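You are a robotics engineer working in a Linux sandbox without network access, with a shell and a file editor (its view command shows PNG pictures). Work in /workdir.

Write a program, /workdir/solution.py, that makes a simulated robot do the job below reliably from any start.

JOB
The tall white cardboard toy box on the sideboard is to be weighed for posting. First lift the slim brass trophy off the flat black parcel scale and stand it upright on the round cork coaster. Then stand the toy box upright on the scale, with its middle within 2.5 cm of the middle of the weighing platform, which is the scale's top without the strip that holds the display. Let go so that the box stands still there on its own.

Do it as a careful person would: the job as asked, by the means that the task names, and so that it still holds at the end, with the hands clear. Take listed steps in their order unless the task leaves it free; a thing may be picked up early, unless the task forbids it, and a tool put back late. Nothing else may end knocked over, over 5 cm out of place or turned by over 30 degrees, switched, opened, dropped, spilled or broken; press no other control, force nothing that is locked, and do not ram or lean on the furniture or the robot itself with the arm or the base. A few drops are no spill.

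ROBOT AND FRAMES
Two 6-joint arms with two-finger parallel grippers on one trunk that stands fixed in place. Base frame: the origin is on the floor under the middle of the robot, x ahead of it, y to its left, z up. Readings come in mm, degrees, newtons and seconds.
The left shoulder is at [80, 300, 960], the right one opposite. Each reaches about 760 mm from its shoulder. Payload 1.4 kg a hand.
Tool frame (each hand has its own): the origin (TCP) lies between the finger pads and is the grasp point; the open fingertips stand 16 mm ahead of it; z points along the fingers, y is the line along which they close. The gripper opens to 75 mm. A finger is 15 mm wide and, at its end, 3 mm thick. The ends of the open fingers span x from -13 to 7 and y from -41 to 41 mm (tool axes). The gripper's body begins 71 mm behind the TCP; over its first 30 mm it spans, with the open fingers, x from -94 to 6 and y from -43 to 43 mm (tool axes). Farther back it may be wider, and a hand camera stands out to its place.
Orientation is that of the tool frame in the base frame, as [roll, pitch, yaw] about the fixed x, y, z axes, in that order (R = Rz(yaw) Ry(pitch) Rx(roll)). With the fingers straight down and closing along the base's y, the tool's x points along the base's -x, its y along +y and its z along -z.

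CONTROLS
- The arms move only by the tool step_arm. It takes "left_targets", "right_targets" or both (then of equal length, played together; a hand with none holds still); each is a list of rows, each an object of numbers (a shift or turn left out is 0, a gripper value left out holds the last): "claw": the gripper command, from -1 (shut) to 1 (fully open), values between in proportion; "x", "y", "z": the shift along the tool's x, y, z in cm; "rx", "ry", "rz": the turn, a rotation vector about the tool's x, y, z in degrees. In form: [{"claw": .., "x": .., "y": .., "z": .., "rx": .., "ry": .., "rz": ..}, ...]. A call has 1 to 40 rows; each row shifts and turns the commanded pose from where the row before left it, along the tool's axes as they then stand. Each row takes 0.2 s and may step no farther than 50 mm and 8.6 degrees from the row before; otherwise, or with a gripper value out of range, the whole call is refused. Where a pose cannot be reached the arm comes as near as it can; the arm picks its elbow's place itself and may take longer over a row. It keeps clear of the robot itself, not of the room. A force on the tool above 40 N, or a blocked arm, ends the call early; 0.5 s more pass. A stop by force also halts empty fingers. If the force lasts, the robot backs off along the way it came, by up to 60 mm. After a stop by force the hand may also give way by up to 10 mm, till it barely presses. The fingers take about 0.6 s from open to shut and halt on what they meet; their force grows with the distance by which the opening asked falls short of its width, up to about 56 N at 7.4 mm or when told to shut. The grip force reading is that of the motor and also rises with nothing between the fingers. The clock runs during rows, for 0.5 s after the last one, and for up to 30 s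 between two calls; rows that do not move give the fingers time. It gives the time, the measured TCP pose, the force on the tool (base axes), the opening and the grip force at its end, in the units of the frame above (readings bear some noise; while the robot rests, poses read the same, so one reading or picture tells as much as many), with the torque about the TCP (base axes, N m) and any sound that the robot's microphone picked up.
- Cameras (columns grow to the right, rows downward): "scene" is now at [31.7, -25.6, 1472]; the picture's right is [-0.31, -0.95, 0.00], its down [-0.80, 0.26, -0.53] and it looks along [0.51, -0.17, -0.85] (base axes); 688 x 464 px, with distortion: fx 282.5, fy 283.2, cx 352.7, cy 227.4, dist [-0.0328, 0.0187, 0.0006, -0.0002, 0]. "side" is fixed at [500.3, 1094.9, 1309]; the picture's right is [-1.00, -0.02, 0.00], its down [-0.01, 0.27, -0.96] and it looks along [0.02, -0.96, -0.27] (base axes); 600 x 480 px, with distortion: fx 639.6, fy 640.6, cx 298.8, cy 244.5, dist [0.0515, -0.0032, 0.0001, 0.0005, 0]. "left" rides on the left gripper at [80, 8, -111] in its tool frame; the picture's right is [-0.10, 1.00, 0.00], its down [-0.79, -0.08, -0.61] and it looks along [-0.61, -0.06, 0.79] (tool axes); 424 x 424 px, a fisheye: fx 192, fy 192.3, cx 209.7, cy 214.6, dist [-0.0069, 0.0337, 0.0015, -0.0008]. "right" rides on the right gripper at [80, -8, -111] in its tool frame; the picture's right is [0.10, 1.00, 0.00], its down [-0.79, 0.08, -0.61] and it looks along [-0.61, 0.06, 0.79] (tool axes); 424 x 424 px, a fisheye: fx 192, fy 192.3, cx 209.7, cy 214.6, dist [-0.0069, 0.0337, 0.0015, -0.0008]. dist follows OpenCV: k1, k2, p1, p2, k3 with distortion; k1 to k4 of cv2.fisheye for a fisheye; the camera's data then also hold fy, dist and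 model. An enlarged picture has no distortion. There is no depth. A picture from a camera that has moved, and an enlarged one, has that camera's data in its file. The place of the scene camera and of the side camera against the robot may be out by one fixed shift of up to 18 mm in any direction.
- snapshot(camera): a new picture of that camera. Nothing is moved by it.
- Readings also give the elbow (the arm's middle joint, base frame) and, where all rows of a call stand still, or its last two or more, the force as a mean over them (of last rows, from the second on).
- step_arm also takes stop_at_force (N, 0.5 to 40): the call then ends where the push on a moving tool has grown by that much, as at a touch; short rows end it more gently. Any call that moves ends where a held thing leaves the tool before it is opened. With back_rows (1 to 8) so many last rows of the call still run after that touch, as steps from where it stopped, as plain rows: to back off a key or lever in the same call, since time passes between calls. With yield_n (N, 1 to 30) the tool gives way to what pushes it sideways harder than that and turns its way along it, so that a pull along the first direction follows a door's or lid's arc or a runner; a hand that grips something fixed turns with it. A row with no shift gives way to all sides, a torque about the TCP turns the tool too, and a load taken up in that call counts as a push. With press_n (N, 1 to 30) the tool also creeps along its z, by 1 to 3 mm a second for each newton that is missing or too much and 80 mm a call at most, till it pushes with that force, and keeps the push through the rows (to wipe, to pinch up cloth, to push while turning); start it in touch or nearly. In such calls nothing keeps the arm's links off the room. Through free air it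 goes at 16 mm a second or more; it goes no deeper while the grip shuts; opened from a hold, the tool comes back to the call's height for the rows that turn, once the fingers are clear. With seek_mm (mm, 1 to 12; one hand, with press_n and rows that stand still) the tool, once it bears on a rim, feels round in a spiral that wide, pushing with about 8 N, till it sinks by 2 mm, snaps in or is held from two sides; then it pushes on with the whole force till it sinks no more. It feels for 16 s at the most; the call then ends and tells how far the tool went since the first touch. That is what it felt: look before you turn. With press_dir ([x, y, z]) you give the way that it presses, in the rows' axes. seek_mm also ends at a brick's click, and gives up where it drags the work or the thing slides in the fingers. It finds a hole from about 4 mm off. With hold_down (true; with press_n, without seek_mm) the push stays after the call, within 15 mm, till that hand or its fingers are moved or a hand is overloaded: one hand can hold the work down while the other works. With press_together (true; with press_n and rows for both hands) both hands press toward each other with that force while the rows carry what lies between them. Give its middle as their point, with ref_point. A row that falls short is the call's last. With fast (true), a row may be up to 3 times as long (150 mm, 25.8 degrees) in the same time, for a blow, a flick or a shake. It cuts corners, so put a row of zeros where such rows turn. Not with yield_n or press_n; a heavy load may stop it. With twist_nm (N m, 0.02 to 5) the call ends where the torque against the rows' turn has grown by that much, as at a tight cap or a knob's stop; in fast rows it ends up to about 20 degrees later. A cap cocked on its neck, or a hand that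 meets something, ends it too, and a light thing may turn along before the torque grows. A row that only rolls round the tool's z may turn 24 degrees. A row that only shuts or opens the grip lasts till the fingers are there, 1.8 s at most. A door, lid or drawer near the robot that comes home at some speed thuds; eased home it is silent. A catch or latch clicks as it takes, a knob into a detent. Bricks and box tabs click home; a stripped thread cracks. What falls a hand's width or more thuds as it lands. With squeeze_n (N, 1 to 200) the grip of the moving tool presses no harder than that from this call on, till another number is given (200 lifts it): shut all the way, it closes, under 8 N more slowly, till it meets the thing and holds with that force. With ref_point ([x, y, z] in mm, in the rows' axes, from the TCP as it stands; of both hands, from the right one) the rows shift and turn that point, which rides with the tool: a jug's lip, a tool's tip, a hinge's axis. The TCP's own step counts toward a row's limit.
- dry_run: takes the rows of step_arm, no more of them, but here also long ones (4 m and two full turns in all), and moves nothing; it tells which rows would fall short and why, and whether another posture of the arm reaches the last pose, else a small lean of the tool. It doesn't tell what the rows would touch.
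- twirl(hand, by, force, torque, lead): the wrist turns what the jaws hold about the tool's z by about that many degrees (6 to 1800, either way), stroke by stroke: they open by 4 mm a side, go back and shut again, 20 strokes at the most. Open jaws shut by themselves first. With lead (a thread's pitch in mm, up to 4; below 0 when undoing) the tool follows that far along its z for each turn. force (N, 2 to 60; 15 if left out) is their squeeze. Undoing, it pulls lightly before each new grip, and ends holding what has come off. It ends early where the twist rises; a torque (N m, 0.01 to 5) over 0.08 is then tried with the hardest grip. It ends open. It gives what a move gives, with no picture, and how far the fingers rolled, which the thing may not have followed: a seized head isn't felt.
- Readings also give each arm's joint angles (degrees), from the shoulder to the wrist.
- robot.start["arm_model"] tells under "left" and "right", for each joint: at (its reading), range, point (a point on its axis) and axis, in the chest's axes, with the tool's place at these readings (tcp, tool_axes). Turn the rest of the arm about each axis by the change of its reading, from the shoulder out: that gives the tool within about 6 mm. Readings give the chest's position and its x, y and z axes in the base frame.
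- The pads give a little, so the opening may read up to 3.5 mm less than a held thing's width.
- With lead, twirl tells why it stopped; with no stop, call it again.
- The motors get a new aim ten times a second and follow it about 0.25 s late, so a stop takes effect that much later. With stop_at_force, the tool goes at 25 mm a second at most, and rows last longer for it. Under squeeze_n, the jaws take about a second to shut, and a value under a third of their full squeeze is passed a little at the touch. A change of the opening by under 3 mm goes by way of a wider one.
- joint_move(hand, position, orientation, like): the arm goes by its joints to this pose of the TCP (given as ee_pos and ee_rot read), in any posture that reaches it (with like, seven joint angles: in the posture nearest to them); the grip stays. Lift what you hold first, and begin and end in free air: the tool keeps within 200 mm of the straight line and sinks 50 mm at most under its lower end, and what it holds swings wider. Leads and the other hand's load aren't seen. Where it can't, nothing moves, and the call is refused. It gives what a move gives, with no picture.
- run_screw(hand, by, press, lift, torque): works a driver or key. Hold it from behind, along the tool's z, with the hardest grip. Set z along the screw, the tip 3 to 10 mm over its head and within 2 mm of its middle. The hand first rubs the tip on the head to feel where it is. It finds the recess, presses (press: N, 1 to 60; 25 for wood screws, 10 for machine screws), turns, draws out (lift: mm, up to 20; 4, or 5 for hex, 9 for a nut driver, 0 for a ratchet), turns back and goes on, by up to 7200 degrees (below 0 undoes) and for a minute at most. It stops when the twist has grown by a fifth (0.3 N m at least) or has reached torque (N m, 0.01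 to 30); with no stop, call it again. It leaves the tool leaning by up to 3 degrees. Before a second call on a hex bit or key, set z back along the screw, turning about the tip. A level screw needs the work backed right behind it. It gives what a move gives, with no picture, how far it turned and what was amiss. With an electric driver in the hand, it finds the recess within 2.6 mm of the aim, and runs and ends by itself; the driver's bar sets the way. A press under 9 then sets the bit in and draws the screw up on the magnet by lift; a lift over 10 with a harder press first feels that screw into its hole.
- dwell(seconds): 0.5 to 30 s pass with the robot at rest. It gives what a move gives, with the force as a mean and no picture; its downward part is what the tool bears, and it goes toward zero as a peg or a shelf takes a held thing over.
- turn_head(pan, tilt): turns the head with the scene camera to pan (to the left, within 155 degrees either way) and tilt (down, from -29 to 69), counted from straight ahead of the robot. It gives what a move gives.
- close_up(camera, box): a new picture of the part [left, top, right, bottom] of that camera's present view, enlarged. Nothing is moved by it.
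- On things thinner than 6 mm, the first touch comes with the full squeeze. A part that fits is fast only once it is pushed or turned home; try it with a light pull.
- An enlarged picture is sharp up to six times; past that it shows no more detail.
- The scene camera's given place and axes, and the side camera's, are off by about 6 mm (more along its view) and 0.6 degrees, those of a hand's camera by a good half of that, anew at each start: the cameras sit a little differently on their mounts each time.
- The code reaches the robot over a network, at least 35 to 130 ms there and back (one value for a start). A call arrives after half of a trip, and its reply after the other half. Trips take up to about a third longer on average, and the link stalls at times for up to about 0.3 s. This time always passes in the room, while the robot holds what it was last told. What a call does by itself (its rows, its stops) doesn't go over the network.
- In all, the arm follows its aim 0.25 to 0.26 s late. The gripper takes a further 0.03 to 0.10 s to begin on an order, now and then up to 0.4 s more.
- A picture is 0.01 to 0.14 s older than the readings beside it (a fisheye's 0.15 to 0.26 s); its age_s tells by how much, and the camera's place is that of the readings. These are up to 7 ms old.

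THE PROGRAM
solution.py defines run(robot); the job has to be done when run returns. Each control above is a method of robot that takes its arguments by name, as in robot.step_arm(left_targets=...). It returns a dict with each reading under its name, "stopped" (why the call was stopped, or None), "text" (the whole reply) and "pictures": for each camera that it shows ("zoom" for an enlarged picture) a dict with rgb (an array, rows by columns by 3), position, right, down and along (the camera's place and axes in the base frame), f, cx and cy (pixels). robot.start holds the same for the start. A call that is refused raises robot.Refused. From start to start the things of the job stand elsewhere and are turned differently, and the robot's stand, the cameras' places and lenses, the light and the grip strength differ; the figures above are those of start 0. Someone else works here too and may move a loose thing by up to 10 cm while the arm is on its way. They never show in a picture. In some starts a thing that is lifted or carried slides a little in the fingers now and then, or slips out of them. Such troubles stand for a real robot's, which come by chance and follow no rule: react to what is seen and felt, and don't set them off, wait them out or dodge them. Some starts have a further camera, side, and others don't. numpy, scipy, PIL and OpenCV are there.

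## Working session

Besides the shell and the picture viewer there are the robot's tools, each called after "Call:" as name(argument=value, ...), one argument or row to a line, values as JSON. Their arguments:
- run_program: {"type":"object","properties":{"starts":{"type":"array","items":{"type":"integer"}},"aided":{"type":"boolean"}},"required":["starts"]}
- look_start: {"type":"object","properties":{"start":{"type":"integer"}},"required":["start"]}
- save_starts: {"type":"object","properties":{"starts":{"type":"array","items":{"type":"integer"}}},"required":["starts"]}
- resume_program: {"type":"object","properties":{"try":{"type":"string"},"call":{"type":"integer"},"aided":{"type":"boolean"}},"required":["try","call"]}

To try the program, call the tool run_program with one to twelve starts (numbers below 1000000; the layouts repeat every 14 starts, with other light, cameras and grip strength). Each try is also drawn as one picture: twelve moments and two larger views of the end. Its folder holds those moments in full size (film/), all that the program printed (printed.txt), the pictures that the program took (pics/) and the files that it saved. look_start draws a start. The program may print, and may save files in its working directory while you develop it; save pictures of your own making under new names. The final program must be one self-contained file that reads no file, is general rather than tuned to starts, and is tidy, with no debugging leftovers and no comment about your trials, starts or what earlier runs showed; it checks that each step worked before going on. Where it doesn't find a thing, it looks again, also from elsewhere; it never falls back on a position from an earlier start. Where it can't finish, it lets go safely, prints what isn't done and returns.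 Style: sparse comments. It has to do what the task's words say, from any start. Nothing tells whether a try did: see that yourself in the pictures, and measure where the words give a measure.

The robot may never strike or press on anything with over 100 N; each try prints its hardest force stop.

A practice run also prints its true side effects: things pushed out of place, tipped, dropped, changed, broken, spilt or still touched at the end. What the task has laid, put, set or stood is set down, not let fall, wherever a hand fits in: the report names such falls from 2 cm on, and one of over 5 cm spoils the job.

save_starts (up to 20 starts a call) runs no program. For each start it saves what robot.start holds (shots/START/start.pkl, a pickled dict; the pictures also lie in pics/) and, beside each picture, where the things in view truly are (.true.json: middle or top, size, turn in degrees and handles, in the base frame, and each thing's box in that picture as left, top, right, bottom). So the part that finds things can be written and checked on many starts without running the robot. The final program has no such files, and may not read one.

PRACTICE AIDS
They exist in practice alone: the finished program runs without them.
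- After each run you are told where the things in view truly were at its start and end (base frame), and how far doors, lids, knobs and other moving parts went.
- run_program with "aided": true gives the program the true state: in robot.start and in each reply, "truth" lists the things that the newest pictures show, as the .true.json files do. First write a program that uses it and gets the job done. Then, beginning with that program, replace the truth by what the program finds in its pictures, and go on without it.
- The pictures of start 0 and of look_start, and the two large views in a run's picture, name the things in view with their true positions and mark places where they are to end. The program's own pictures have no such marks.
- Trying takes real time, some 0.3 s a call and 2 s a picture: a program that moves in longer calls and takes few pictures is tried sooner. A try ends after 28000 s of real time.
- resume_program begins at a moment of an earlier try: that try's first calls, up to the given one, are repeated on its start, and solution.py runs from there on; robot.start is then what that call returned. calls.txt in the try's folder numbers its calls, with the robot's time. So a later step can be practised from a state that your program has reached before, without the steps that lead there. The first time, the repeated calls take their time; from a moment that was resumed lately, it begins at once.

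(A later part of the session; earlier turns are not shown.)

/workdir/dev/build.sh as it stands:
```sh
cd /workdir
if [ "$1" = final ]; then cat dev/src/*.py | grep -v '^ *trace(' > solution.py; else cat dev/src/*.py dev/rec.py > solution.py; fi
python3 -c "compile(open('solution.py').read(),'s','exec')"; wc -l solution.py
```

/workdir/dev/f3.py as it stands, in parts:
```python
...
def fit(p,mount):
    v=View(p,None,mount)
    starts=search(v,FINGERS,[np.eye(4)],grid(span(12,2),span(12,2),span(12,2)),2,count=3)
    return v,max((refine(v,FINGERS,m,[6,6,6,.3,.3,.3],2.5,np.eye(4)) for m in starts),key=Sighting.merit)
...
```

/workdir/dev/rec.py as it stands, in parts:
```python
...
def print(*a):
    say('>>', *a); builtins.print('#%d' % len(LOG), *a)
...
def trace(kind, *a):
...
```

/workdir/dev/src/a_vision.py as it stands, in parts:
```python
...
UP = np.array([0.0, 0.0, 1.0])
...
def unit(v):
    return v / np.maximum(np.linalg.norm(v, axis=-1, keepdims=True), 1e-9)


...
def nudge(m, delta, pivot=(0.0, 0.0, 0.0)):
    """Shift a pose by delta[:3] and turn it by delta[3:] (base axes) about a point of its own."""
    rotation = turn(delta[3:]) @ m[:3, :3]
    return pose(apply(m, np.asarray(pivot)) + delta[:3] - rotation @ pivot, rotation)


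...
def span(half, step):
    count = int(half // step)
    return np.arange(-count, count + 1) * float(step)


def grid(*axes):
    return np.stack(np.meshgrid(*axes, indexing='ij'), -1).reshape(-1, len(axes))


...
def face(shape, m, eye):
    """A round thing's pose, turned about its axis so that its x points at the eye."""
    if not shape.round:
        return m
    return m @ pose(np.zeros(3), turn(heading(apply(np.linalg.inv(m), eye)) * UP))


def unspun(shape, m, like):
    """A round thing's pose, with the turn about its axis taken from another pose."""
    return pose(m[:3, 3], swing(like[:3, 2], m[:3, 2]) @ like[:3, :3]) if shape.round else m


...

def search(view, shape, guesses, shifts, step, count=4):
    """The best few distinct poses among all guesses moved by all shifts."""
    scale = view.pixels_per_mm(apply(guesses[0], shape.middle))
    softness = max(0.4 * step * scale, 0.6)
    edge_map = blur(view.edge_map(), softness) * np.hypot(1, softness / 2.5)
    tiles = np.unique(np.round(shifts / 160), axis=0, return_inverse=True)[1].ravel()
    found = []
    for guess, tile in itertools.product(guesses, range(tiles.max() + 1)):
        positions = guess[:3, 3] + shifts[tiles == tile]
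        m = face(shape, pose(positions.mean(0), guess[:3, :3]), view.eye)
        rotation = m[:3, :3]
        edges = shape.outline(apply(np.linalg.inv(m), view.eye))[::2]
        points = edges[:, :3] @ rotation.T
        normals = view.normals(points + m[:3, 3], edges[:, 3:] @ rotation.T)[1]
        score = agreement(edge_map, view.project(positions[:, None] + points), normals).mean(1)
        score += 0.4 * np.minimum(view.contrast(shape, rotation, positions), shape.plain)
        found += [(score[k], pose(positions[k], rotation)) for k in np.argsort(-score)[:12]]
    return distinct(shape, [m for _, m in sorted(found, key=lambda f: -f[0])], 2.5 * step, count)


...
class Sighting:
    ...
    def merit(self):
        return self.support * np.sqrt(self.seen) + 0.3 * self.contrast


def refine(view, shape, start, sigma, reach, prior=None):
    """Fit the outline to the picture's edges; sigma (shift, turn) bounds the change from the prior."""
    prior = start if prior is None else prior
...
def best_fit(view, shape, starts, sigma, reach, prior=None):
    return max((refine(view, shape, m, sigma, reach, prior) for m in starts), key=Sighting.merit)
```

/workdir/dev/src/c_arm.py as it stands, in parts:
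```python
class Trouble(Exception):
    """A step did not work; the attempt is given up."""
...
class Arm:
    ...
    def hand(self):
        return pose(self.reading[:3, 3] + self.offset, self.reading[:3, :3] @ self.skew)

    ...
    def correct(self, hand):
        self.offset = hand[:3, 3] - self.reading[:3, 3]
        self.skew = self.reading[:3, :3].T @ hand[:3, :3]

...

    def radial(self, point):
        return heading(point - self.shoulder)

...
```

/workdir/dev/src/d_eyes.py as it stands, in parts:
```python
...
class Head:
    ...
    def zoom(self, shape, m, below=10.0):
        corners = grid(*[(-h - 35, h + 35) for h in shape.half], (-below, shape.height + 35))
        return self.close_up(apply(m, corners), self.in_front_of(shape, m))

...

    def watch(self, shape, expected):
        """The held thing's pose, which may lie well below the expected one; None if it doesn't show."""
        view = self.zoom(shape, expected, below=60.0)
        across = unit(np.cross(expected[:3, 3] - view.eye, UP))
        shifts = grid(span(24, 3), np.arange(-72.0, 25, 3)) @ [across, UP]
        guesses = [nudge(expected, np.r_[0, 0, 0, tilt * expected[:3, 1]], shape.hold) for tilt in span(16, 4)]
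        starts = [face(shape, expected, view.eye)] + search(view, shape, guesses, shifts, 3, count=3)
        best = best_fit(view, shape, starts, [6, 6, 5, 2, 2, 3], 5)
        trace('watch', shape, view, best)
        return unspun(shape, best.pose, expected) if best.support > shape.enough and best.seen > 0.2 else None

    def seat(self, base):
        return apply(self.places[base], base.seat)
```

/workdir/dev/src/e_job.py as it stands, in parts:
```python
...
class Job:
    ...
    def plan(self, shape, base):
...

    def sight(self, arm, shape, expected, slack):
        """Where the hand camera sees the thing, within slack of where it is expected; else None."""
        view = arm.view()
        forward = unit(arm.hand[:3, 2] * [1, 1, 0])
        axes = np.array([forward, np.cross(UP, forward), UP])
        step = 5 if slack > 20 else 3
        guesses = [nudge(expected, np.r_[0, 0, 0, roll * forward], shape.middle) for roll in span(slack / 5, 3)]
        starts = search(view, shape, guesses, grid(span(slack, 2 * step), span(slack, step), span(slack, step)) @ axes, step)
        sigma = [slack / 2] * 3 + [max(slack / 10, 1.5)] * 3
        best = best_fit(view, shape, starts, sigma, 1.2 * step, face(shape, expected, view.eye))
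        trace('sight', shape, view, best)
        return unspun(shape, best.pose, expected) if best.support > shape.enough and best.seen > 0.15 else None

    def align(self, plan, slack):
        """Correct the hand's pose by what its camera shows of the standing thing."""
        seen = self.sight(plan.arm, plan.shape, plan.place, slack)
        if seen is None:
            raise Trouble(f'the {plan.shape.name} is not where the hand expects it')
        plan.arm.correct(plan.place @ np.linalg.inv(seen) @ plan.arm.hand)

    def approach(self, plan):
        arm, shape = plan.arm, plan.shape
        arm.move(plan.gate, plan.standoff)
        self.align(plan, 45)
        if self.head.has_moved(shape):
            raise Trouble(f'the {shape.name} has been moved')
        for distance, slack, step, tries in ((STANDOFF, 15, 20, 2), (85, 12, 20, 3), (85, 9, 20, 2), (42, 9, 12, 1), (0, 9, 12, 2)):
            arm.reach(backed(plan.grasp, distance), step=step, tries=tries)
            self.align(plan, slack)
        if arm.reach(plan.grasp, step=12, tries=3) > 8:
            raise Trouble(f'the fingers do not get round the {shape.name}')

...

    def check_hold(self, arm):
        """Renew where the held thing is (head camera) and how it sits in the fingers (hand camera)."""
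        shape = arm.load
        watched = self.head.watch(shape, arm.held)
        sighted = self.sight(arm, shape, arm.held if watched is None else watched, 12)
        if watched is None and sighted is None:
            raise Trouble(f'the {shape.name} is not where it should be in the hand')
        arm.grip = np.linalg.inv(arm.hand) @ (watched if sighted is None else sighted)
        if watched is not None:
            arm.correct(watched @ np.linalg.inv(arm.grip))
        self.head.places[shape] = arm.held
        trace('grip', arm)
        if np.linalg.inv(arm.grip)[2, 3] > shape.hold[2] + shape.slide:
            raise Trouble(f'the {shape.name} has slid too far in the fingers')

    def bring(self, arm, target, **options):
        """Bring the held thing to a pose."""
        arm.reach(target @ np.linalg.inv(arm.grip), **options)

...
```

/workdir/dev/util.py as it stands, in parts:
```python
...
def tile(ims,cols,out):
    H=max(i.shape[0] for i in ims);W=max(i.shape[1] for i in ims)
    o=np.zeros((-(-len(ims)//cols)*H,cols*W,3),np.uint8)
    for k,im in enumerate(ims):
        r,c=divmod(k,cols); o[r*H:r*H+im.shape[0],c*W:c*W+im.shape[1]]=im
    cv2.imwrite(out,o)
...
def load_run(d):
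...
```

```bash
cd /workdir; cat > dev/short.sh <<'E'
# short.sh dir from to : compact view of a log
awk -v a=$2 -v b=$3 '{ if (match($0,/#[0-9]+/)) n=substr($0,RSTART+1,RLENGTH-1)+0; if (n>=a && n<=b) print }' runs/$1/log.txt | grep -v 'confirm coaster\|confirm scale\|dry every' | sed -E 's/ F \[[^]]*\]//; s/read-cmd \[ *([^ ]+) +([^ ]+) +([^ ]+)[^]]*\]/rc \3/; s/ off \[.*//; s/ yaw [^]]*\]/]/; s/vs truth //; s/ +/ /g' | cut -c1-170
E
sh dev/short.sh 009_start5 30 52; echo ...; sh dev/short.sh 009_start5 84 94; echo ...; grep 'grip tcp\|>>' runs/009_start5/log.txt | sed -E 's/ lat.* up/ up/; s/ off \[.*//; s/ +/ /g' | tr '\n' ';' | cut -c1-2600;  echo; grep 'grip tcp\|>>' runs/009_start1/log.txt | sed -E 's/ up.*//; s/ +/ /g' | tr '\n' ';'
```

```text
 #30 sight trophy [0.68 0.89 0.72 [ -7.8 -11. -7.7] tilt 0.1/0]
#31 t36.6 r n2 hand [598. -87.1 999.4] rc 4.9 w 75.0 g 0
#32 t38.9 r n3 hand [598.8 -87.4 998.5] rc 4. w 38.8 g 40
 #33 watch trophy [0.63 0.58 0.00 [ -6.7 -10.1 -8.2] tilt 0.2/0]
 #34 sight trophy [0.68 0.78 0.80 [-8. -9.7 -7.7] tilt 0.1/0]
 grip tcp [ 9.1 -0.2 154.2] lat 0.3 up [ -0.3 -20.2]
#36 t41.0 r n4 hand [597.3 -88.8 998. ] rc -12.8 w 38.8 g 40 b[596, -81, 949] t0
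#37 t42.3 r n3 hand [597. -89.7 998.9] rc -25. w 38.8 g 40 b[595, -82, 950] t0
#38 t43.5 r n3 hand [ 597.6 -88.4 1001.6] rc -34.8 w 38.8 g 40 b[597, -82, 951] t0
 #39 watch trophy [0.33 0.65 0.80 [ 3.5 -17.7 -36.5] tilt 13.6/0]
 #40 sight trophy [0.65 0.81 0.80 [-6.7 -8.5 -5.2] tilt 1.3/0]
 grip tcp [ 6.4 -0.5 152.9] lat 0.6 up [ -0.3 -21.4]
#42 t45.6 r n3 hand [ 597.4 -90.1 1000.1] rc -45.3 w 38.8 g 40 b[596, -83, 950] t0
#43 t46.8 r n3 hand [ 596.3 -89.5 1004.6] rc -51.2 w 38.8 g 40 b[595, -82, 954] t0
#44 t47.8 r n2 hand [ 595. -90.3 1014.1] rc -48.6 w 38.8 g 40 b[595, -82, 963] t1
 #45 watch trophy [0.45 0.63 0.80 [ 1.9 -13.2 -26.8] tilt 7.0/1]
 #46 sight trophy [0.39 0.85 0.80 [ 1.8 -7.3 -16.3] tilt 7.5/1]
 grip tcp [ 9.1 4. 174.4] lat -4.0 up [ 0.5 -28.4]
>> Trouble: the trophy has slid too far in the fingers
#47 t50.0 r n5 hand [ 612.3 -87. 1049.5] rc -34.7 w 38.8 g 40 b[606, -79, 1001] t4
#48 t51.2 r n3 hand [ 615.1 -85.9 1038.6] rc -33.7 w 38.8 g 40 b[608, -78, 990] t5
#49 t52.5 r n3 hand [ 600.9 -83.9 1025.6] rc -46.7 w 38.8 g 40 b[593, -80, 977] t7
#50 t53.5 r n2 hand [ 597.9 -82.9 1034.9] rc -44.6 w 38.8 g 40 b[591, -78, 985] t6
#51 t55.3 r n6 hand [ 597.2 -83.7 1016.7] rc -43.8 w 38.8 g 40 b[590, -79, 968] t6
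#52 t58.8 r n14 hand [592.1 -86.5 998.9] rc -13. w 38.7 g 38 b[582, -82, 952] t7
...
 #84 watch trophy [0.61 0.52 0.00 [ -6.8 -10.3 -8.3] tilt 0.1/0]
 #85 sight trophy [0.69 0.78 0.80 [-8. -9.9 -7.5] tilt 0.3/0]
 grip tcp [ 8.7 -0.1 154.4] lat 0.1 up [ 0.2 -20.6]
#87 t95.4 r n4 hand [574.2 -90.7 998.1] rc -15.6 w 39.2 g 40 b[573, -83, 950] t0
#88 t96.6 r n3 hand [573.8 -90.9 998.7] rc -28.2 w 39.2 g 39 b[572, -84, 950] t1
#89 t97.8 r n3 hand [ 574.3 -91.1 1000.2] rc -39.4 w 39.2 g 40 b[573, -84, 951] t1
 #90 watch trophy [0.38 0.62 0.80 [ 2.6 -15.8 -32.6] tilt 8.9/1]
 #91 sight trophy [0.66 0.81 0.80 [-5.8 -9.4 -6.6] tilt 1.7/1]
 grip tcp [ 5.8 -0.4 153. ] lat 0.4 up [ 0.2 -21.9]
#93 t100.8 r n3 hand [ 581.8 -89.7 1040.6] rc 0. w 0.4 g 39 stopped in row 3 (right hand): the held thing left the tool; the commanded pose is now the measured one
>> Trouble: the trophy is not between the fingers
#94 t102.2 r n3 hand [ 581.2 -89.8 1038.9] rc -1.7 w 10.1 g 0
...
 grip tcp [ 9.1 -0.2 154.2] up [ -0.3 -20.2]; grip tcp [ 6.4 -0.5 152.9] up [ -0.3 -21.4]; grip tcp [ 9.1 4. 174.4] up [ 0.5 -28.4];>> Trouble: the trophy has slid too far in the fingers; grip tcp [ 8.7 -0.1 154.4] up [ 0.2 -20.6]; grip tcp [ 5.8 -0.4 153. ] up [ 0.2 -21.9];>> Trouble: the trophy is not between the fingers; grip tcp [ 7.4 -0.2 150.9] up [ 0.1 -20.2]; grip tcp [ 4.7 -0.5 149.8] up [ 0. -21.7]; grip tcp [ 5.4 -0.4 150.2] up [ -0.1 -22.5];>> Trouble: the trophy is not where it should be in the hand; grip tcp [ 10.7 0. 154.9] up [ 0.4 -20. ]; grip tcp [ 8.9 -0.2 154. ] up [ 0.6 -21.1]; grip tcp [ 12.6 5.3 175.1] up [ 1.1 -28.3];>> Trouble: the trophy has slid too far in the fingers; grip tcp [ 28.7 15. 186.4] up [ 0.2 -35.9];>> Trouble: the trophy has slid too far in the fingers; grip tcp [ 8.6 0.1 154.1] up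 [ 0.3 -20.5]; grip tcp [ 5.9 0. 152.9] up [ 0.2 -22.1]; grip tcp [ 25.2 15.1 188.1] up [ 0.6 -38.1];>> Trouble: the trophy has slid too far in the fingers;>> Trouble: the trophy is not between the fingers; grip tcp [ 7.6 -0.2 150.5] up [ -0.1 -20.4]; grip tcp [ 5.2 -0.3 149.6] up [ -0.1 -21.9]; grip tcp [ 5.8 -0.2 150. ] up [ -0.2 -22.7]; grip tcp [ 6.3 -0.2 150.2] up [ -0.3 -22.9]; grip tcp [ 5.9 -0.1 149.9] up [ -0.1 -22.8]; grip tcp [ 6.1 -0.1 150. ] up [ -0.1 -22.8]; grip tcp [ 6.3 0. 150.2] up [ -0.3 -23.1]; grip tcp [-23.8 1.1 147.7] up [-0.4 -8.2]; grip tcp [-24.2 1.3 149.4] up [-0.3 -8.9]; grip tcp [-23.7 1.3 150.6] up [-0.3 -9.2]; grip tcp [-23.3 2.1 149.6] up [-0.6 -9.4]; grip tcp [-25. 1.3 152.6] up [ 0.3 -6.2]; grip tcp [-24.2 1.2 152.2] up [ 0.3 -6.7]; grip tcp [-25. 1.1 152.3] up [ 0.3 -6.2];>> Done: the trophy stands on the coaster and the toy box on the scale.;>> cpu 37;

 grip tcp [ 8.9 -0.6 150.5] lat 0.7; grip tcp [ 6.6 -0.7 149.3] lat 0.7; grip tcp [ 7.1 -0.6 149.8] lat 0.6; grip tcp [ 7.6 -0.7 149.8] lat 0.7; grip tcp [ 6.5 1. 150.5] lat -1.0; grip tcp [ 7.4 -0.6 149.7] lat 0.6; grip tcp [ 8. -0.5 150.3] lat 0.6; grip tcp [-23.4 -1.3 146.3] lat 1.2; grip tcp [-22.9 -1.3 148.1] lat 1.3; grip tcp [-22.4 -1.2 148.4] lat 1.2; grip tcp [-23.1 -1. 147.5] lat 0.9; grip tcp [-23.2 -0.9 147.6] lat 0.7; grip tcp [-22.6 -1. 147.8] lat 0.8; grip tcp [-22.1 -1.1 148. ] lat 0.9;>> Done: the trophy stands on the coaster and the toy box on the scale.;>> cpu 19;
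```

```bash
cd /workdir; sh dev/short.sh 009_start5 93 103 | cut -c1-130; python3 - <<'E'
import sys; sys.path.insert(0,'/workdir/dev')
from util import *
st,LOG=load_run('runs/009_start5')
ims=[]
for k in (32,38,89,90):
    p=list(LOG[k][2]['pictures'].values())[0]; im=(255*(p['rgb'][:,:,::-1]/255)**.6).astype(np.uint8); ims.append(cv2.resize(im,(int(im.shape[1]*400/im.shape[0]),400)))
tile(ims,2,'/tmp/a.png')
for k in range(88,98):
    t=[t for t in LOG[k][2].get('truth',[]) if t['name']=='brass trophy']
    print(k+1,LOG[k][0],t[0]['centre'] if t else '',t[0]['tilt'] if t else '')
print([{a:round(b,2) for a,b in r.items()} for r in LOG[92][1]['right_targets']])
E
```

```text
#93 t100.8 r n3 hand [ 581.8 -89.7 1040.6] rc 0. w 0.4 g 39 stopped in row 3 (right hand): the held thing left the tool; the comma
>> Trouble: the trophy is not between the fingers
#94 t102.2 r n3 hand [ 581.2 -89.8 1038.9] rc -1.7 w 10.1 g 0
#95 t103.9 r n3 hand [ 581.5 -90.1 1039.1] rc -1.5 w 75.1 g 0
#96 t106.5 r n10 hand [ 458.3 -128.5 1036.8] rc -2.3 w 75.1 g 0
#97 t109.8 r n13 hand [ 338.1 -340.1 997.3] rc -2.7 w 75.1 g 0
 #100 confirm trophy [0.64 1.00 0.80 [ -3.2 -10.5 -11.8] tilt 0.6/0]
 #101 confirm toy box [0.85 1.00 0.25 [ -5.4 -10.2 -11.1] tilt 0.4/0]
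 miss trophy [ 68.4 -216.2]
 miss toy box [ -27.9 -178.7]
 plan right trophy az 17 radial 22 [572.6 -92.5 998.3] pitch 20
#103 t114.0 r n12 hand [ 443.9 -135.1 993.6] rc -4.7 w 75.1 g 0
89 step_arm [573.0, -84.0, 951.0] 1
90 close_up [573.0, -84.0, 951.0] 1
91 snapshot [573.0, -84.0, 951.0] 1
92 close_up [573.0, -84.0, 951.0] 1
93 step_arm [573.0, -85.0, 949.0] 0
94 step_arm [573.0, -85.0, 949.0] 0
95 step_arm [573.0, -85.0, 949.0] 0
96 step_arm [573.0, -85.0, 949.0] 0
97 step_arm [573.0, -85.0, 949.0] 0
98 close_up [573.0, -85.0, 949.0] 0
[{'x': -0.43, 'y': -0.07, 'z': -0.38, 'rx': -0.08, 'ry': -0.52, 'rz': 0.19}, {'x': -0.43, 'y': -0.07, 'z': -0.37, 'rx': -0.08, 'ry': -0.52, 'rz': 0.19}, {'x': 0.0}]
```

View /tmp/a.png

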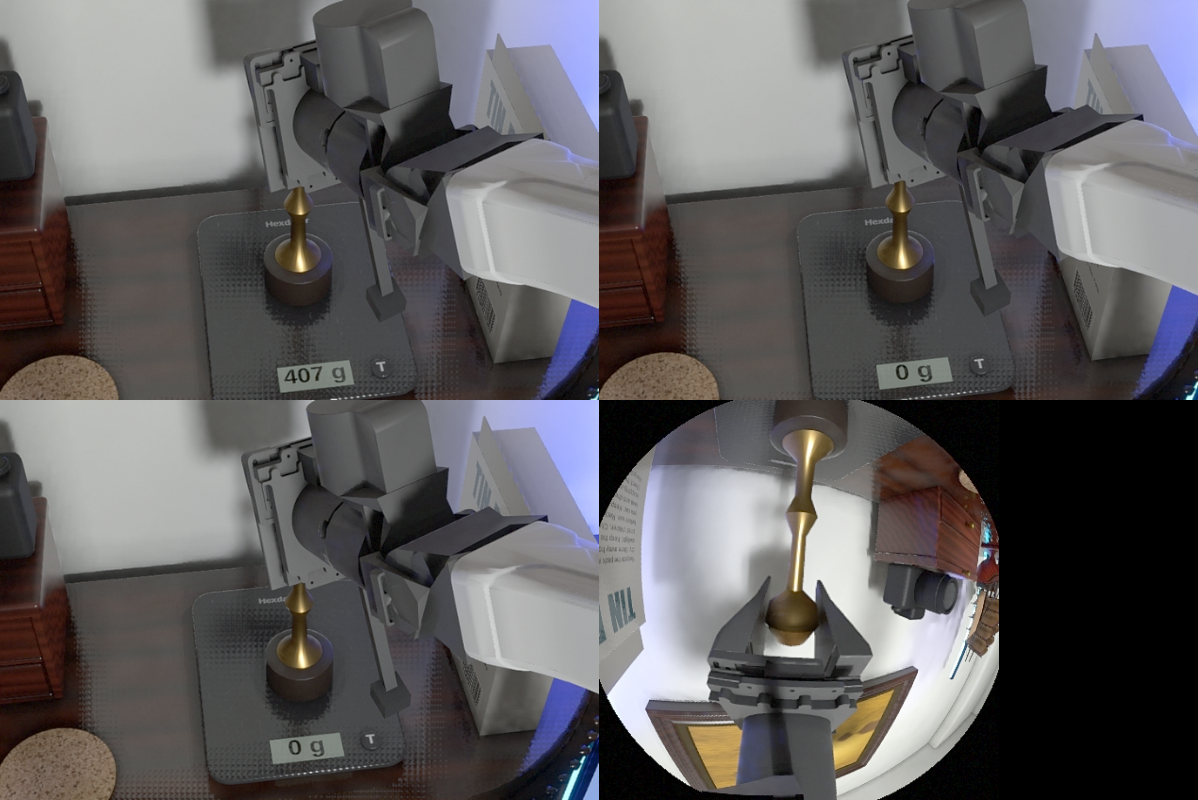

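```bash
cd /workdir; cat > dev/sub.py <<'E'
def sub(path, pairs):
    path='/workdir/dev/src/'+path
    s=open(path).read()
    for a,b in pairs:
        if isinstance(a,tuple):
            assert s.count(a[0])==1,(path,a[0],s.count(a[0]))
            i=s.index(a[0]); j=s.index(a[1],i+1) if a[1] else len(s)
            s=s[:i]+b+s[j:]
        else:
            assert s.count(a)==1,(path,a,s.count(a))
            s=s.replace(a,b)
    open(path,'w').write(s)
E
python3 - <<'E'
import sys; sys.path.insert(0,'/workdir/dev')
from sub import sub
sub('a_vision.py',[
("def search(view, shape, guesses, shifts, step, count=4):","def search(view, shape, guesses, shifts, step, count=4, colour=0.4):"),
("score += 0.4 * np.minimum","score += colour * np.minimum"),
("        return self.support * np.sqrt(self.seen) + 0.3 * self.contrast\n","        return self.support * np.sqrt(self.seen) + 0.3 * self.contrast\n\n    def shows(self, shape):\n        return self.support > shape.enough and self.seen > 0.15\n"),
])
sub('d_eyes.py',[(("    def watch(self","    def seat("),"")])
sub('e_job.py',[
(("    def sight(self","    def approach("),'''    def align(self, plan, slack):
        """Correct the hand's pose by where its camera shows the standing thing, within slack (mm)."""
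        arm, shape, view = plan.arm, plan.shape, plan.arm.view()
        axes = arm.level_axes()
        step = 5 if slack > 20 else 3
        guesses = [nudge(plan.place, np.r_[0, 0, 0, roll * axes[0]], shape.middle) for roll in span(slack / 5, 3)]
        starts = search(view, shape, guesses, grid(span(slack, 2 * step), span(slack, step), span(slack, step)) @ axes, step)
        sigma = [slack / 2] * 3 + [max(slack / 10, 1.5)] * 3
        best = best_fit(view, shape, starts, sigma, 1.2 * step, face(shape, plan.place, view.eye))
        trace('sight', shape, view, best)
        if not best.shows(shape):
            raise Trouble(f'the {shape.name} is not where the hand expects it')
        arm.correct(plan.place @ np.linalg.inv(unspun(shape, best.pose, plan.place)) @ arm.hand)

'''),
(("    def check_hold(self","        self.head.places[shape] = arm.held"),'''    def check_hold(self, arm):
        """Renew how the thing sits in the fingers (hand camera) and where it is (head camera)."""
        shape, held, axes = arm.load, arm.held, arm.level_axes()
        views = arm.view(), self.head.zoom(shape, held, below=60.0)
        guesses = [nudge(held, np.r_[0, 0, 0, tilt * axes[1]], shape.hold) for tilt in span(20, 4)]
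        drops = np.arange(-75.0, 20, 3)
        starts = ([held] + search(views[0], shape, guesses, grid(span(16, 4), [0.0], drops) @ axes, 3, 2, colour=0)
                  + search(views[1], shape, guesses, grid(span(8, 4), span(15, 3), drops) @ axes, 3, 3, colour=0))
        pairs = [[refine(view, shape, m, [6, 6, 5, 2, 2, 3], 6) for view in views] for m in starts]
        near, far = max(pairs, key=lambda pair: sum(fit.support * np.sqrt(fit.seen) for fit in pair) + 0.05 * (pair is pairs[0]))
        trace('sight', shape, views[0], near)
        trace('watch', shape, views[1], far)
        poses = [unspun(shape, fit.pose, held) for fit in (near, far) if fit.shows(shape)]
        if not poses:
            raise Trouble(f'the {shape.name} is not where it should be in the hand')
        arm.grip = np.linalg.inv(arm.hand) @ poses[0]
        arm.correct(poses[-1] @ np.linalg.inv(arm.grip))
'''),
])
sub('c_arm.py',[("    def radial(self, point):",'''    def level_axes(self):
        """Rows: the level direction in which the fingers point, its left, and up."""
        forward = unit(self.hand[:3, 2] * [1, 1, 0])
        return np.array([forward, np.cross(UP, forward), UP])

    def radial(self, point):''')])
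E
sh dev/build.sh
cat > dev/sum.sh <<'E'
# sum.sh runprefix : grips, troubles and lowest supports
for d in runs/$1*; do echo "== $d"; grep 'grip tcp\|>>\|  plan' $d/log.txt | sed -E 's/ *grip tcp \[ *([^ ]+) +[^ ]+ +([^]]+)\].* up \[ *[^ ]+ +([^]]+)\].*/\1,\2,\3/; s/ +/ /g; s/ radial.*//' | tr '\n' ';' | cut -c1-900; echo; done
E
```

```text
1075 solution.py
```

Call:
run_program(
  starts=[5,6,7,8],
  aided=true,
)

```text
start 5: the program ran to its end; ended at 175 s after 177 calls; force stops 0; side effects: none; picture: runs/010_start5/film.png
truly, at the start (base frame, mm): brass trophy middle [598.0, -80.0, 949.0], turned -90.0 degrees; coaster top [503.0, 131.0, 840.0], turned 165.0 degrees; toy robot box middle [570.0, -260.0, 958.0], turned 0.0 degrees; parcel scale pan top [598.0, -80.0, 852.0], turned -90.0 degrees; wooden souvenir block middle [500.0, 389.0, 897.0], turned -90.0 degrees; coaster middle [503.0, 131.0, 837.0], turned 165.0 degrees; keepsake chest drawer middle [637.0, 238.0, 857.0], slid to 0.0 (shut 0.0, open 90.0); parcel scale tare button middle [494.0, -135.0, 854.0], slid to -0.0 (shut 0.0, open 2.0); sideboard drawer middle [541.0, 158.0, 736.0], slid to 0.0 (shut 0.0, open 195.0); keepsake chest middle [657.0, 238.0, 890.0], turned -90.0 degrees; keepsake chest lid middle [655.0, 238.0, 954.0], turned to -0.0 degrees (shut 0.0, open 92.0); camera middle [635.0, 194.0, 1011.0], turned -90.0 degrees; forest picture block middle [545.0, 597.0, 874.0], turned -90.0 degrees; parcel scale middle [580.0, -80.0, 843.0], turned -90.0 degrees; model ship middle [602.0, 680.0, 1036.0], turned -90.0 degrees; right light bar button middle [672.0, -493.0, 956.0], slid to -0.0 (shut 0.0, open 3.0)
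truly, at the end (base frame, mm): brass trophy middle [506.0, 133.0, 937.0], turned -58.0 degrees; coaster top [503.0, 131.0, 840.0], turned 165.0 degrees; toy robot box middle [598.0, -79.0, 976.0], turned 22.0 degrees; parcel scale pan top [598.0, -80.0, 852.0], turned -90.0 degrees; wooden souvenir block middle [500.0, 389.0, 897.0], turned -90.0 degrees; parcel scale tare button middle [494.0, -135.0, 854.0], slid to -0.0 (shut 0.0, open 2.0); coaster middle [503.0, 131.0, 837.0], turned 165.0 degrees; keepsake chest lid middle [655.0, 238.0, 954.0], turned to -0.0 degrees (shut 0.0, open 92.0); camera middle [635.0, 194.0, 1011.0], turned -90.0 degrees; keepsake chest drawer middle [637.0, 238.0, 857.0], slid to 0.0 (shut 0.0, open 90.0); forest picture block middle [545.0, 597.0, 874.0], turned -90.0 degrees; keepsake chest middle [657.0, 238.0, 890.0], turned -90.0 degrees; sideboard drawer middle [541.0, 158.0, 736.0], slid to 0.0 (shut 0.0, open 195.0); parcel scale middle [580.0, -80.0, 843.0], turned -90.0 degrees; model ship middle [602.0, 680.0, 1036.0], turned -90.0 degrees
truly, parts that move: keepsake chest drawer slides from 0 (shut) to 90 (open) mm: 0 at the start, 0 to 0 on the way, 0 at the end; parcel scale tare button slides from 0 (shut) to 2 (open) mm: -0 at the start, -0 to -0 on the way, -0 at the end; sideboard drawer slides from 0 (shut) to 195 (open) mm: 0 at the start, 0 to 0 on the way, 0 at the end; keepsake chest lid turns from 0 (shut) to 92 (open) degrees: -0 at the start, -0 to -0 on the way, -0 at the end; right light bar button slides from 0 (shut) to 3 (open) mm: -0 at the start, -0 to -0 on the way, -0 at the end
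#41 Trouble: the trophy is not between the fingers
#177 Done: the trophy stands on the coaster and the toy box on the scale.
#177 cpu 29

start 6: the program ran to its end; ended at 143 s after 150 calls; force stops 0; side effects: none; picture: runs/010_start6/film.png
truly, at the start (base frame, mm): brass trophy middle [648.0, -130.0, 949.0], turned -90.0 degrees; coaster top [539.0, 171.0, 840.0], turned -6.0 degrees; toy robot box middle [620.0, -310.0, 958.0], turned 0.0 degrees; parcel scale pan top [648.0, -130.0, 852.0], turned -90.0 degrees; wooden souvenir block middle [550.0, 339.0, 897.0], turned -90.0 degrees; parcel scale tare button middle [544.0, -185.0, 854.0], slid to -0.0 (shut 0.0, open 2.0); coaster middle [539.0, 171.0, 837.0], turned -6.0 degrees; parcel scale middle [630.0, -130.0, 843.0], turned -90.0 degrees; keepsake chest drawer middle [687.0, 188.0, 857.0], slid to 0.0 (shut 0.0, open 90.0); sideboard drawer middle [591.0, 108.0, 736.0], slid to 0.0 (shut 0.0, open 195.0); forest picture block middle [595.0, 547.0, 874.0], turned -90.0 degrees; keepsake chest lid middle [705.0, 188.0, 954.0], turned to -0.0 degrees (shut 0.0, open 92.0); keepsake chest middle [707.0, 188.0, 890.0], turned -90.0 degrees; camera middle [685.0, 144.0, 1011.0], turned -90.0 degrees; model ship middle [652.0, 630.0, 1036.0], turned -90.0 degrees; right light bar button middle [722.0, -543.0, 956.0], slid to -0.0 (shut 0.0, open 3.0)
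truly, at the end (base frame, mm): brass trophy middle [537.0, 172.0, 937.0], turned -62.0 degrees; coaster top [539.0, 171.0, 840.0], turned -6.0 degrees; toy robot box middle [648.0, -127.0, 976.0], turned 16.0 degrees; parcel scale pan top [648.0, -130.0, 852.0], turned -90.0 degrees; wooden souvenir block middle [550.0, 339.0, 897.0], turned -90.0 degrees; coaster middle [539.0, 171.0, 837.0], turned -6.0 degrees; parcel scale tare button middle [544.0, -185.0, 854.0], slid to -0.0 (shut 0.0, open 2.0); forest picture block middle [595.0, 547.0, 874.0], turned -90.0 degrees; parcel scale middle [630.0, -130.0, 843.0], turned -90.0 degrees; keepsake chest lid middle [705.0, 188.0, 954.0], turned to -0.0 degrees (shut 0.0, open 92.0); model ship middle [652.0, 630.0, 1036.0], turned -90.0 degrees; keepsake chest drawer middle [687.0, 188.0, 857.0], slid to 0.0 (shut 0.0, open 90.0); camera middle [685.0, 144.0, 1011.0], turned -90.0 degrees; keepsake chest middle [707.0, 188.0, 890.0], turned -90.0 degrees; sideboard drawer middle [591.0, 108.0, 736.0], slid to 0.0 (shut 0.0, open 195.0); right light bar button middle [722.0, -543.0, 956.0], slid to -0.0 (shut 0.0, open 3.0)
truly, parts that move: parcel scale tare button slides from 0 (shut) to 2 (open) mm: -0 at the start, -0 to -0 on the way, -0 at the end; keepsake chest drawer slides from 0 (shut) to 90 (open) mm: 0 at the start, 0 to 0 on the way, 0 at the end; sideboard drawer slides from 0 (shut) to 195 (open) mm: 0 at the start, 0 to 0 on the way, 0 at the end; keepsake chest lid turns from 0 (shut) to 92 (open) degrees: -0 at the start, -0 to -0 on the way, -0 at the end; right light bar button slides from 0 (shut) to 3 (open) mm: -0 at the start, -0 to -0 on the way, -0 at the end
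#150 Done: the trophy stands on the coaster and the toy box on the scale.
#150 cpu 26

start 7: the program ran to its end; ended at 146 s after 157 calls; force stops 0; side effects: none; picture: runs/010_start7/film.png
truly, at the start (base frame, mm): brass trophy middle [598.0, -130.0, 949.0], turned -90.0 degrees; coaster top [503.0, 157.0, 840.0], turned -160.0 degrees; toy robot box middle [570.0, -310.0, 958.0], turned 0.0 degrees; parcel scale pan top [598.0, -130.0, 852.0], turned -90.0 degrees; wooden souvenir block middle [500.0, 339.0, 897.0], turned -90.0 degrees; coaster middle [503.0, 157.0, 837.0], turned -160.0 degrees; parcel scale tare button middle [494.0, -185.0, 854.0], slid to -0.0 (shut 0.0, open 2.0); keepsake chest drawer middle [637.0, 188.0, 857.0], slid to 0.0 (shut 0.0, open 90.0); forest picture block middle [545.0, 547.0, 874.0], turned -90.0 degrees; sideboard drawer middle [541.0, 108.0, 736.0], slid to 0.0 (shut 0.0, open 195.0); keepsake chest middle [657.0, 188.0, 890.0], turned -90.0 degrees; keepsake chest lid middle [655.0, 188.0, 954.0], turned to -0.0 degrees (shut 0.0, open 92.0); camera middle [635.0, 144.0, 1011.0], turned -90.0 degrees; parcel scale middle [580.0, -130.0, 843.0], turned -90.0 degrees; model ship middle [602.0, 630.0, 1036.0], turned -90.0 degrees; right light bar button middle [672.0, -543.0, 956.0], slid to -0.0 (shut 0.0, open 3.0)
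truly, at the end (base frame, mm): brass trophy middle [504.0, 160.0, 937.0], turned -61.0 degrees; coaster top [503.0, 157.0, 840.0], turned -160.0 degrees; toy robot box middle [600.0, -127.0, 976.0], turned 17.0 degrees; parcel scale pan top [598.0, -130.0, 852.0], turned -90.0 degrees; wooden souvenir block middle [500.0, 339.0, 897.0], turned -90.0 degrees; parcel scale tare button middle [494.0, -185.0, 854.0], slid to -0.0 (shut 0.0, open 2.0); coaster middle [503.0, 157.0, 837.0], turned -160.0 degrees; forest picture block middle [545.0, 547.0, 874.0], turned -90.0 degrees; keepsake chest lid middle [655.0, 188.0, 954.0], turned to -0.0 degrees (shut 0.0, open 92.0); model ship middle [602.0, 630.0, 1036.0], turned -90.0 degrees; keepsake chest drawer middle [637.0, 188.0, 857.0], slid to 0.0 (shut 0.0, open 90.0); camera middle [635.0, 144.0, 1011.0], turned -90.0 degrees; parcel scale middle [580.0, -130.0, 843.0], turned -90.0 degrees; keepsake chest middle [657.0, 188.0, 890.0], turned -90.0 degrees; sideboard drawer middle [541.0, 108.0, 736.0], slid to 0.0 (shut 0.0, open 195.0)
truly, parts that move: parcel scale tare button slides from 0 (shut) to 2 (open) mm: -0 at the start, -0 to -0 on the way, -0 at the end; keepsake chest drawer slides from 0 (shut) to 90 (open) mm: 0 at the start, 0 to 0 on the way, 0 at the end; sideboard drawer slides from 0 (shut) to 195 (open) mm: 0 at the start, 0 to 0 on the way, 0 at the end; keepsake chest lid turns from 0 (shut) to 92 (open) degrees: -0 at the start, -0 to -0 on the way, -0 at the end; right light bar button slides from 0 (shut) to 3 (open) mm: -0 at the start, -0 to -0 on the way, -0 at the end
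#157 Done: the trophy stands on the coaster and the toy box on the scale.
#157 cpu 28

start 8: the program ran to its end; ended at 180 s after 208 calls; force stops 0; side effects: none; picture: runs/010_start8/film.png
truly, at the start (base frame, mm): brass trophy middle [598.0, -80.0, 949.0], turned -90.0 degrees; coaster top [512.0, 200.0, 840.0], turned 8.0 degrees; toy robot box middle [570.0, -260.0, 958.0], turned 0.0 degrees; parcel scale pan top [598.0, -80.0, 852.0], turned -90.0 degrees; wooden souvenir block middle [500.0, 389.0, 897.0], turned -90.0 degrees; coaster middle [512.0, 200.0, 837.0], turned 8.0 degrees; keepsake chest drawer middle [637.0, 238.0, 857.0], slid to 0.0 (shut 0.0, open 90.0); parcel scale tare button middle [494.0, -135.0, 854.0], slid to -0.0 (shut 0.0, open 2.0); sideboard drawer middle [541.0, 158.0, 736.0], slid to 0.0 (shut 0.0, open 195.0); keepsake chest middle [657.0, 238.0, 890.0], turned -90.0 degrees; keepsake chest lid middle [655.0, 238.0, 954.0], turned to -0.0 degrees (shut 0.0, open 92.0); camera middle [635.0, 194.0, 1011.0], turned -90.0 degrees; forest picture block middle [545.0, 597.0, 874.0], turned -90.0 degrees; parcel scale middle [580.0, -80.0, 843.0], turned -90.0 degrees; model ship middle [602.0, 680.0, 1036.0], turned -90.0 degrees; right light bar button middle [672.0, -493.0, 956.0], slid to -0.0 (shut 0.0, open 3.0)
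truly, at the end (base frame, mm): brass trophy middle [506.0, 199.0, 937.0], turned -65.0 degrees; coaster top [512.0, 200.0, 840.0], turned 8.0 degrees; toy robot box middle [597.0, -80.0, 976.0], turned 22.0 degrees; parcel scale pan top [598.0, -80.0, 852.0], turned -90.0 degrees; wooden souvenir block middle [500.0, 389.0, 897.0], turned -90.0 degrees; coaster middle [512.0, 200.0, 837.0], turned 8.0 degrees; parcel scale tare button middle [494.0, -135.0, 854.0], slid to -0.0 (shut 0.0, open 2.0); keepsake chest lid middle [655.0, 238.0, 954.0], turned to -0.0 degrees (shut 0.0, open 92.0); keepsake chest drawer middle [637.0, 238.0, 857.0], slid to 0.0 (shut 0.0, open 90.0); camera middle [635.0, 194.0, 1011.0], turned -90.0 degrees; forest picture block middle [545.0, 597.0, 874.0], turned -90.0 degrees; keepsake chest middle [657.0, 238.0, 890.0], turned -90.0 degrees; sideboard drawer middle [541.0, 158.0, 736.0], slid to 0.0 (shut 0.0, open 195.0); parcel scale middle [580.0, -80.0, 843.0], turned -90.0 degrees; model ship middle [602.0, 680.0, 1036.0], turned -90.0 degrees
truly, parts that move: keepsake chest drawer slides from 0 (shut) to 90 (open) mm: 0 at the start, 0 to 0 on the way, 0 at the end; parcel scale tare button slides from 0 (shut) to 2 (open) mm: -0 at the start, -0 to -0 on the way, -0 at the end; sideboard drawer slides from 0 (shut) to 195 (open) mm: 0 at the start, 0 to 0 on the way, 0 at the end; keepsake chest lid turns from 0 (shut) to 92 (open) degrees: -0 at the start, -0 to -0 on the way, -0 at the end; right light bar button slides from 0 (shut) to 3 (open) mm: -0 at the start, -0 to -0 on the way, -0 at the end
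#136 Trouble: the toy box has slid too far in the fingers
#208 Done: the trophy stands on the coaster and the toy box on the scale.
#208 cpu 30
```

```bash
cd /workdir; sh dev/sum.sh 010; sh dev/short.sh 010_start5 35 41 | cut -c1-120; sh dev/short.sh 010_start8 112 143 | grep -v sight | cut -c1-120
```

```text
== runs/010_start5
 plan right trophy az 17;7.8,155. ,-20. ;5.9,154.2,-21.6;>> Trouble: the trophy is not between the fingers; plan right trophy az 16;8.8,154.3,-19.9;7.1,153.7,-21.5;7.6,153.9,-22.1;7.9,154. ,-22.1;8.1,154. ,-22.5;11.8,154.7,-22.9;12.,154.8,-23.3; plan right toy box az -0;-23.8,145.9,-8.2;-20.9,146.2,-9.2;-20.2,146.4,-9.7;-19.9,146.5,-9.8;-21.4,146.2,-9.2;-21.2,146.2,-9.1;-21.,146.2,-9.1;-20.9,146.2,-9.1;>> Done: the trophy stands on the coaster and the toy box on the scale.;>> cpu 29;

== runs/010_start6
 plan right trophy az 16;8.4,153.8,-19.9;5.9,152.8,-21.8;6.5,153.1,-22.4;7.,153.2,-22.6;6.7,152.7,-22.1;6.6,152.8,-22.4;7.2,153.2,-22.6;7.4,153.3,-22.7; plan right toy box az -0;-24.9,146.5,-8.3;-24.9,146.5,-8.3;-25.,146.5,-8.2;-25.,146.4,-8.2;-23.7,146.7,-8.8;-24.9,146.5,-8.3;-24.4,146.6,-8.5;-24.3,146.6,-8.5;>> Done: the trophy stands on the coaster and the toy box on the scale.;>> cpu 26;

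== runs/010_start7
 plan right trophy az 17;8.6,154.1,-20.4;6.,153. ,-22.6;6.9,153.4,-23.5;6.9,153.3,-23.3;6.7,153. ,-23.2;6.7,153.2,-23.3;7.3,153.5,-23.6;7.2,153.4,-23.6; plan right toy box az -0;-25.4,143.3,-8.5;-25.5,143.3,-8.4;-15.9,188.6,-5.1;-16.3,188.8,-6. ;-15.8,189. ,-6.4;-15.6,189. ,-6.6;-14.1,189. ,-6.6;-14.8,188.8,-5.9;-14.8,188.8,-5.6;-14.9,188.7,-5.6;>> Done: the trophy stands on the coaster and the toy box on the scale.;>> cpu 28;

== runs/010_start8
 plan left trophy az -36;9.1,146.4,-21. ;7.2,145.6,-23.1;7.7,145.9,-23.8;7.7,146. ,-23.9;7.9,146. ,-23.7;7.7,145.8,-23.4;7.6,145.8,-23.4;9.7,146.5,-23.9; plan right toy box az -0;-24.3,145.1,-8.4;-21.8,150.8,-11.9;-22.1,150.7,-11.6;-22.3,150.6,-11.5;-19.2,206.1,-3.3;>> Trouble: the toy box has slid too far in the fingers; plan right toy box az 7;-23.8,145.9,-8.3;-23.6,146.1,-8.8;-23.3,146.2,-9.1;-24.,146.1,-8.8;-24.,146. ,-8.7;-23.9,146. ,-8.7;>> Done: the trophy stands on the coaster and the toy box on the scale.;>> cpu 30;

#35 t40.3 r n3 hand [ 595.8 -88.8 1000. ] rc -25.4 w 39.1 g 40 b[596, -81, 949] t0
#36 t41.6 r n3 hand [ 595.7 -88.9 1000.5] rc -36.8 w 39.1 g 40 b[595, -81, 950] t0
 #38 sight trophy [0.63 0.81 0.80 [-5.8 -9.8 -6.6] tilt 0.9/0]
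 #38 watch trophy [0.67 0.61 0.00 [-6.7 -9.8 -6.6] tilt 1.8/0]
 grip tcp [ 5.9 -0.3 154.2] lat 0.3 up [ 0.4 -21.6]
#40 t44.0 r n3 hand [ 593.2 -90. 1001.4] rc -46.7 w 39.1 g 40 b[593, -83, 950] t1
#41 t46.4 r n3 hand [ 598. -88.3 1048.7] rc 0. w 1.0 g 0 stopped in row 3 (right hand): the held thing left the tool; th
>> Trouble: the trophy is not between the fingers
#113 t95.7 r n2 hand [ 545.9 -261.3 984.3] rc 3. w 74.8 g 0
#114 t96.7 r n2 hand [ 545.2 -261.7 983.3] rc 3.1 w 74.8 g 0
#115 t100.0 r n3 hand [ 544.8 -262.4 982.9] rc 2.7 w 51.6 g 17
 #117 watch toy box [0.78 0.60 0.25 [ 1.1 -4.1 -0.3] tilt 0.6/0]
 grip tcp [-24.3 -0.2 145.1] lat 0.1 up [-0.3 -8.4]
#119 t102.3 r n4 hand [ 545. -264.3 984.5] rc -12.7 w 51.6 g 17 t[567, -260, 958] t0
#120 t103.5 r n3 hand [ 544.4 -265.2 986.2] rc -23.2 w 51.6 g 17 t[566, -261, 959] t1
#121 t104.6 r n3 hand [ 545.5 -264.2 990.5] rc -29.9 w 51.6 g 17 t[568, -261, 963] t0
 #123 watch toy box [0.78 0.61 0.25 [ 0.4 -3.5 0.2] tilt 0.8/0]
 grip tcp [-21.8 -0. 150.8] lat -0.1 up [ -0.8 -11.9]
#125 t107.0 r n4 hand [ 549.3 -264.8 1011.5] rc -27.4 w 51.6 g 17 t[570, -260, 984] t1
 #127 watch toy box [0.78 0.62 0.25 [ 2. -4.7 -0.9] tilt 0.2/1]
 grip tcp [-22.1 -0. 150.7] lat -0.1 up [ -0.8 -11.6]
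#129 t109.2 r n3 hand [ 551.6 -264.3 1023.6] rc -26.9 w 51.6 g 17 t[572, -260, 997] t0
 #131 watch toy box [0.79 0.62 0.25 [ 2.5 -4.8 -1.4] tilt 0.2/0]
 grip tcp [-22.3 -0. 150.6] lat -0.1 up [ -0.8 -11.5]
#133 t112.1 r n6 hand [ 561.6 -211.3 1038.6] rc -11.9 w 51.3 g 21 t[563, -211, 965] t6
#134 t113.3 r n3 hand [ 563.1 -209.3 1038.1] rc 0.6 w 51.3 g 21 t[565, -209, 964] t5
 #136 watch toy box [0.86 0.37 0.25 [ 9.7 -8.6 -10.2] tilt 6.0/5]
 grip tcp [-19.2 7.4 206.1] lat -7.9 up [ 0.1 -3.3]
>> Trouble: the toy box has slid too far in the fingers
#137 t116.1 r n7 hand [ 546.5 -212.7 1031.4] rc -12.1 w 51.3 g 22 t[554, -209, 958] t1
#138 t117.5 r n4 hand [ 543.4 -215. 1031.7] rc -6.5 w 51.3 g 22 t[551, -210, 959] t1
#139 t118.6 r n3 hand [ 543.2 -215.2 1030.8] rc -2.4 w 51.3 g 21 t[550, -210, 958] t1
#140 t119.8 r n3 hand [ 542.7 -215.3 1030.6] rc 2.4 w 51.3 g 20 t[550, -210, 958] t1
#141 t121.0 r n3 hand [ 542.8 -215.5 1030.3] rc 7.1 w 51.3 g 22 t[550, -210, 958] t1
#142 t122.2 r n3 hand [ 544.4 -215.9 1030. ] rc 11.8 w 51.2 g 21 t[551, -210, 958] t0
#143 t123.5 r n3 hand [ 544.4 -216.1 1029.8] rc 11.6 w 61.4 g 0
```

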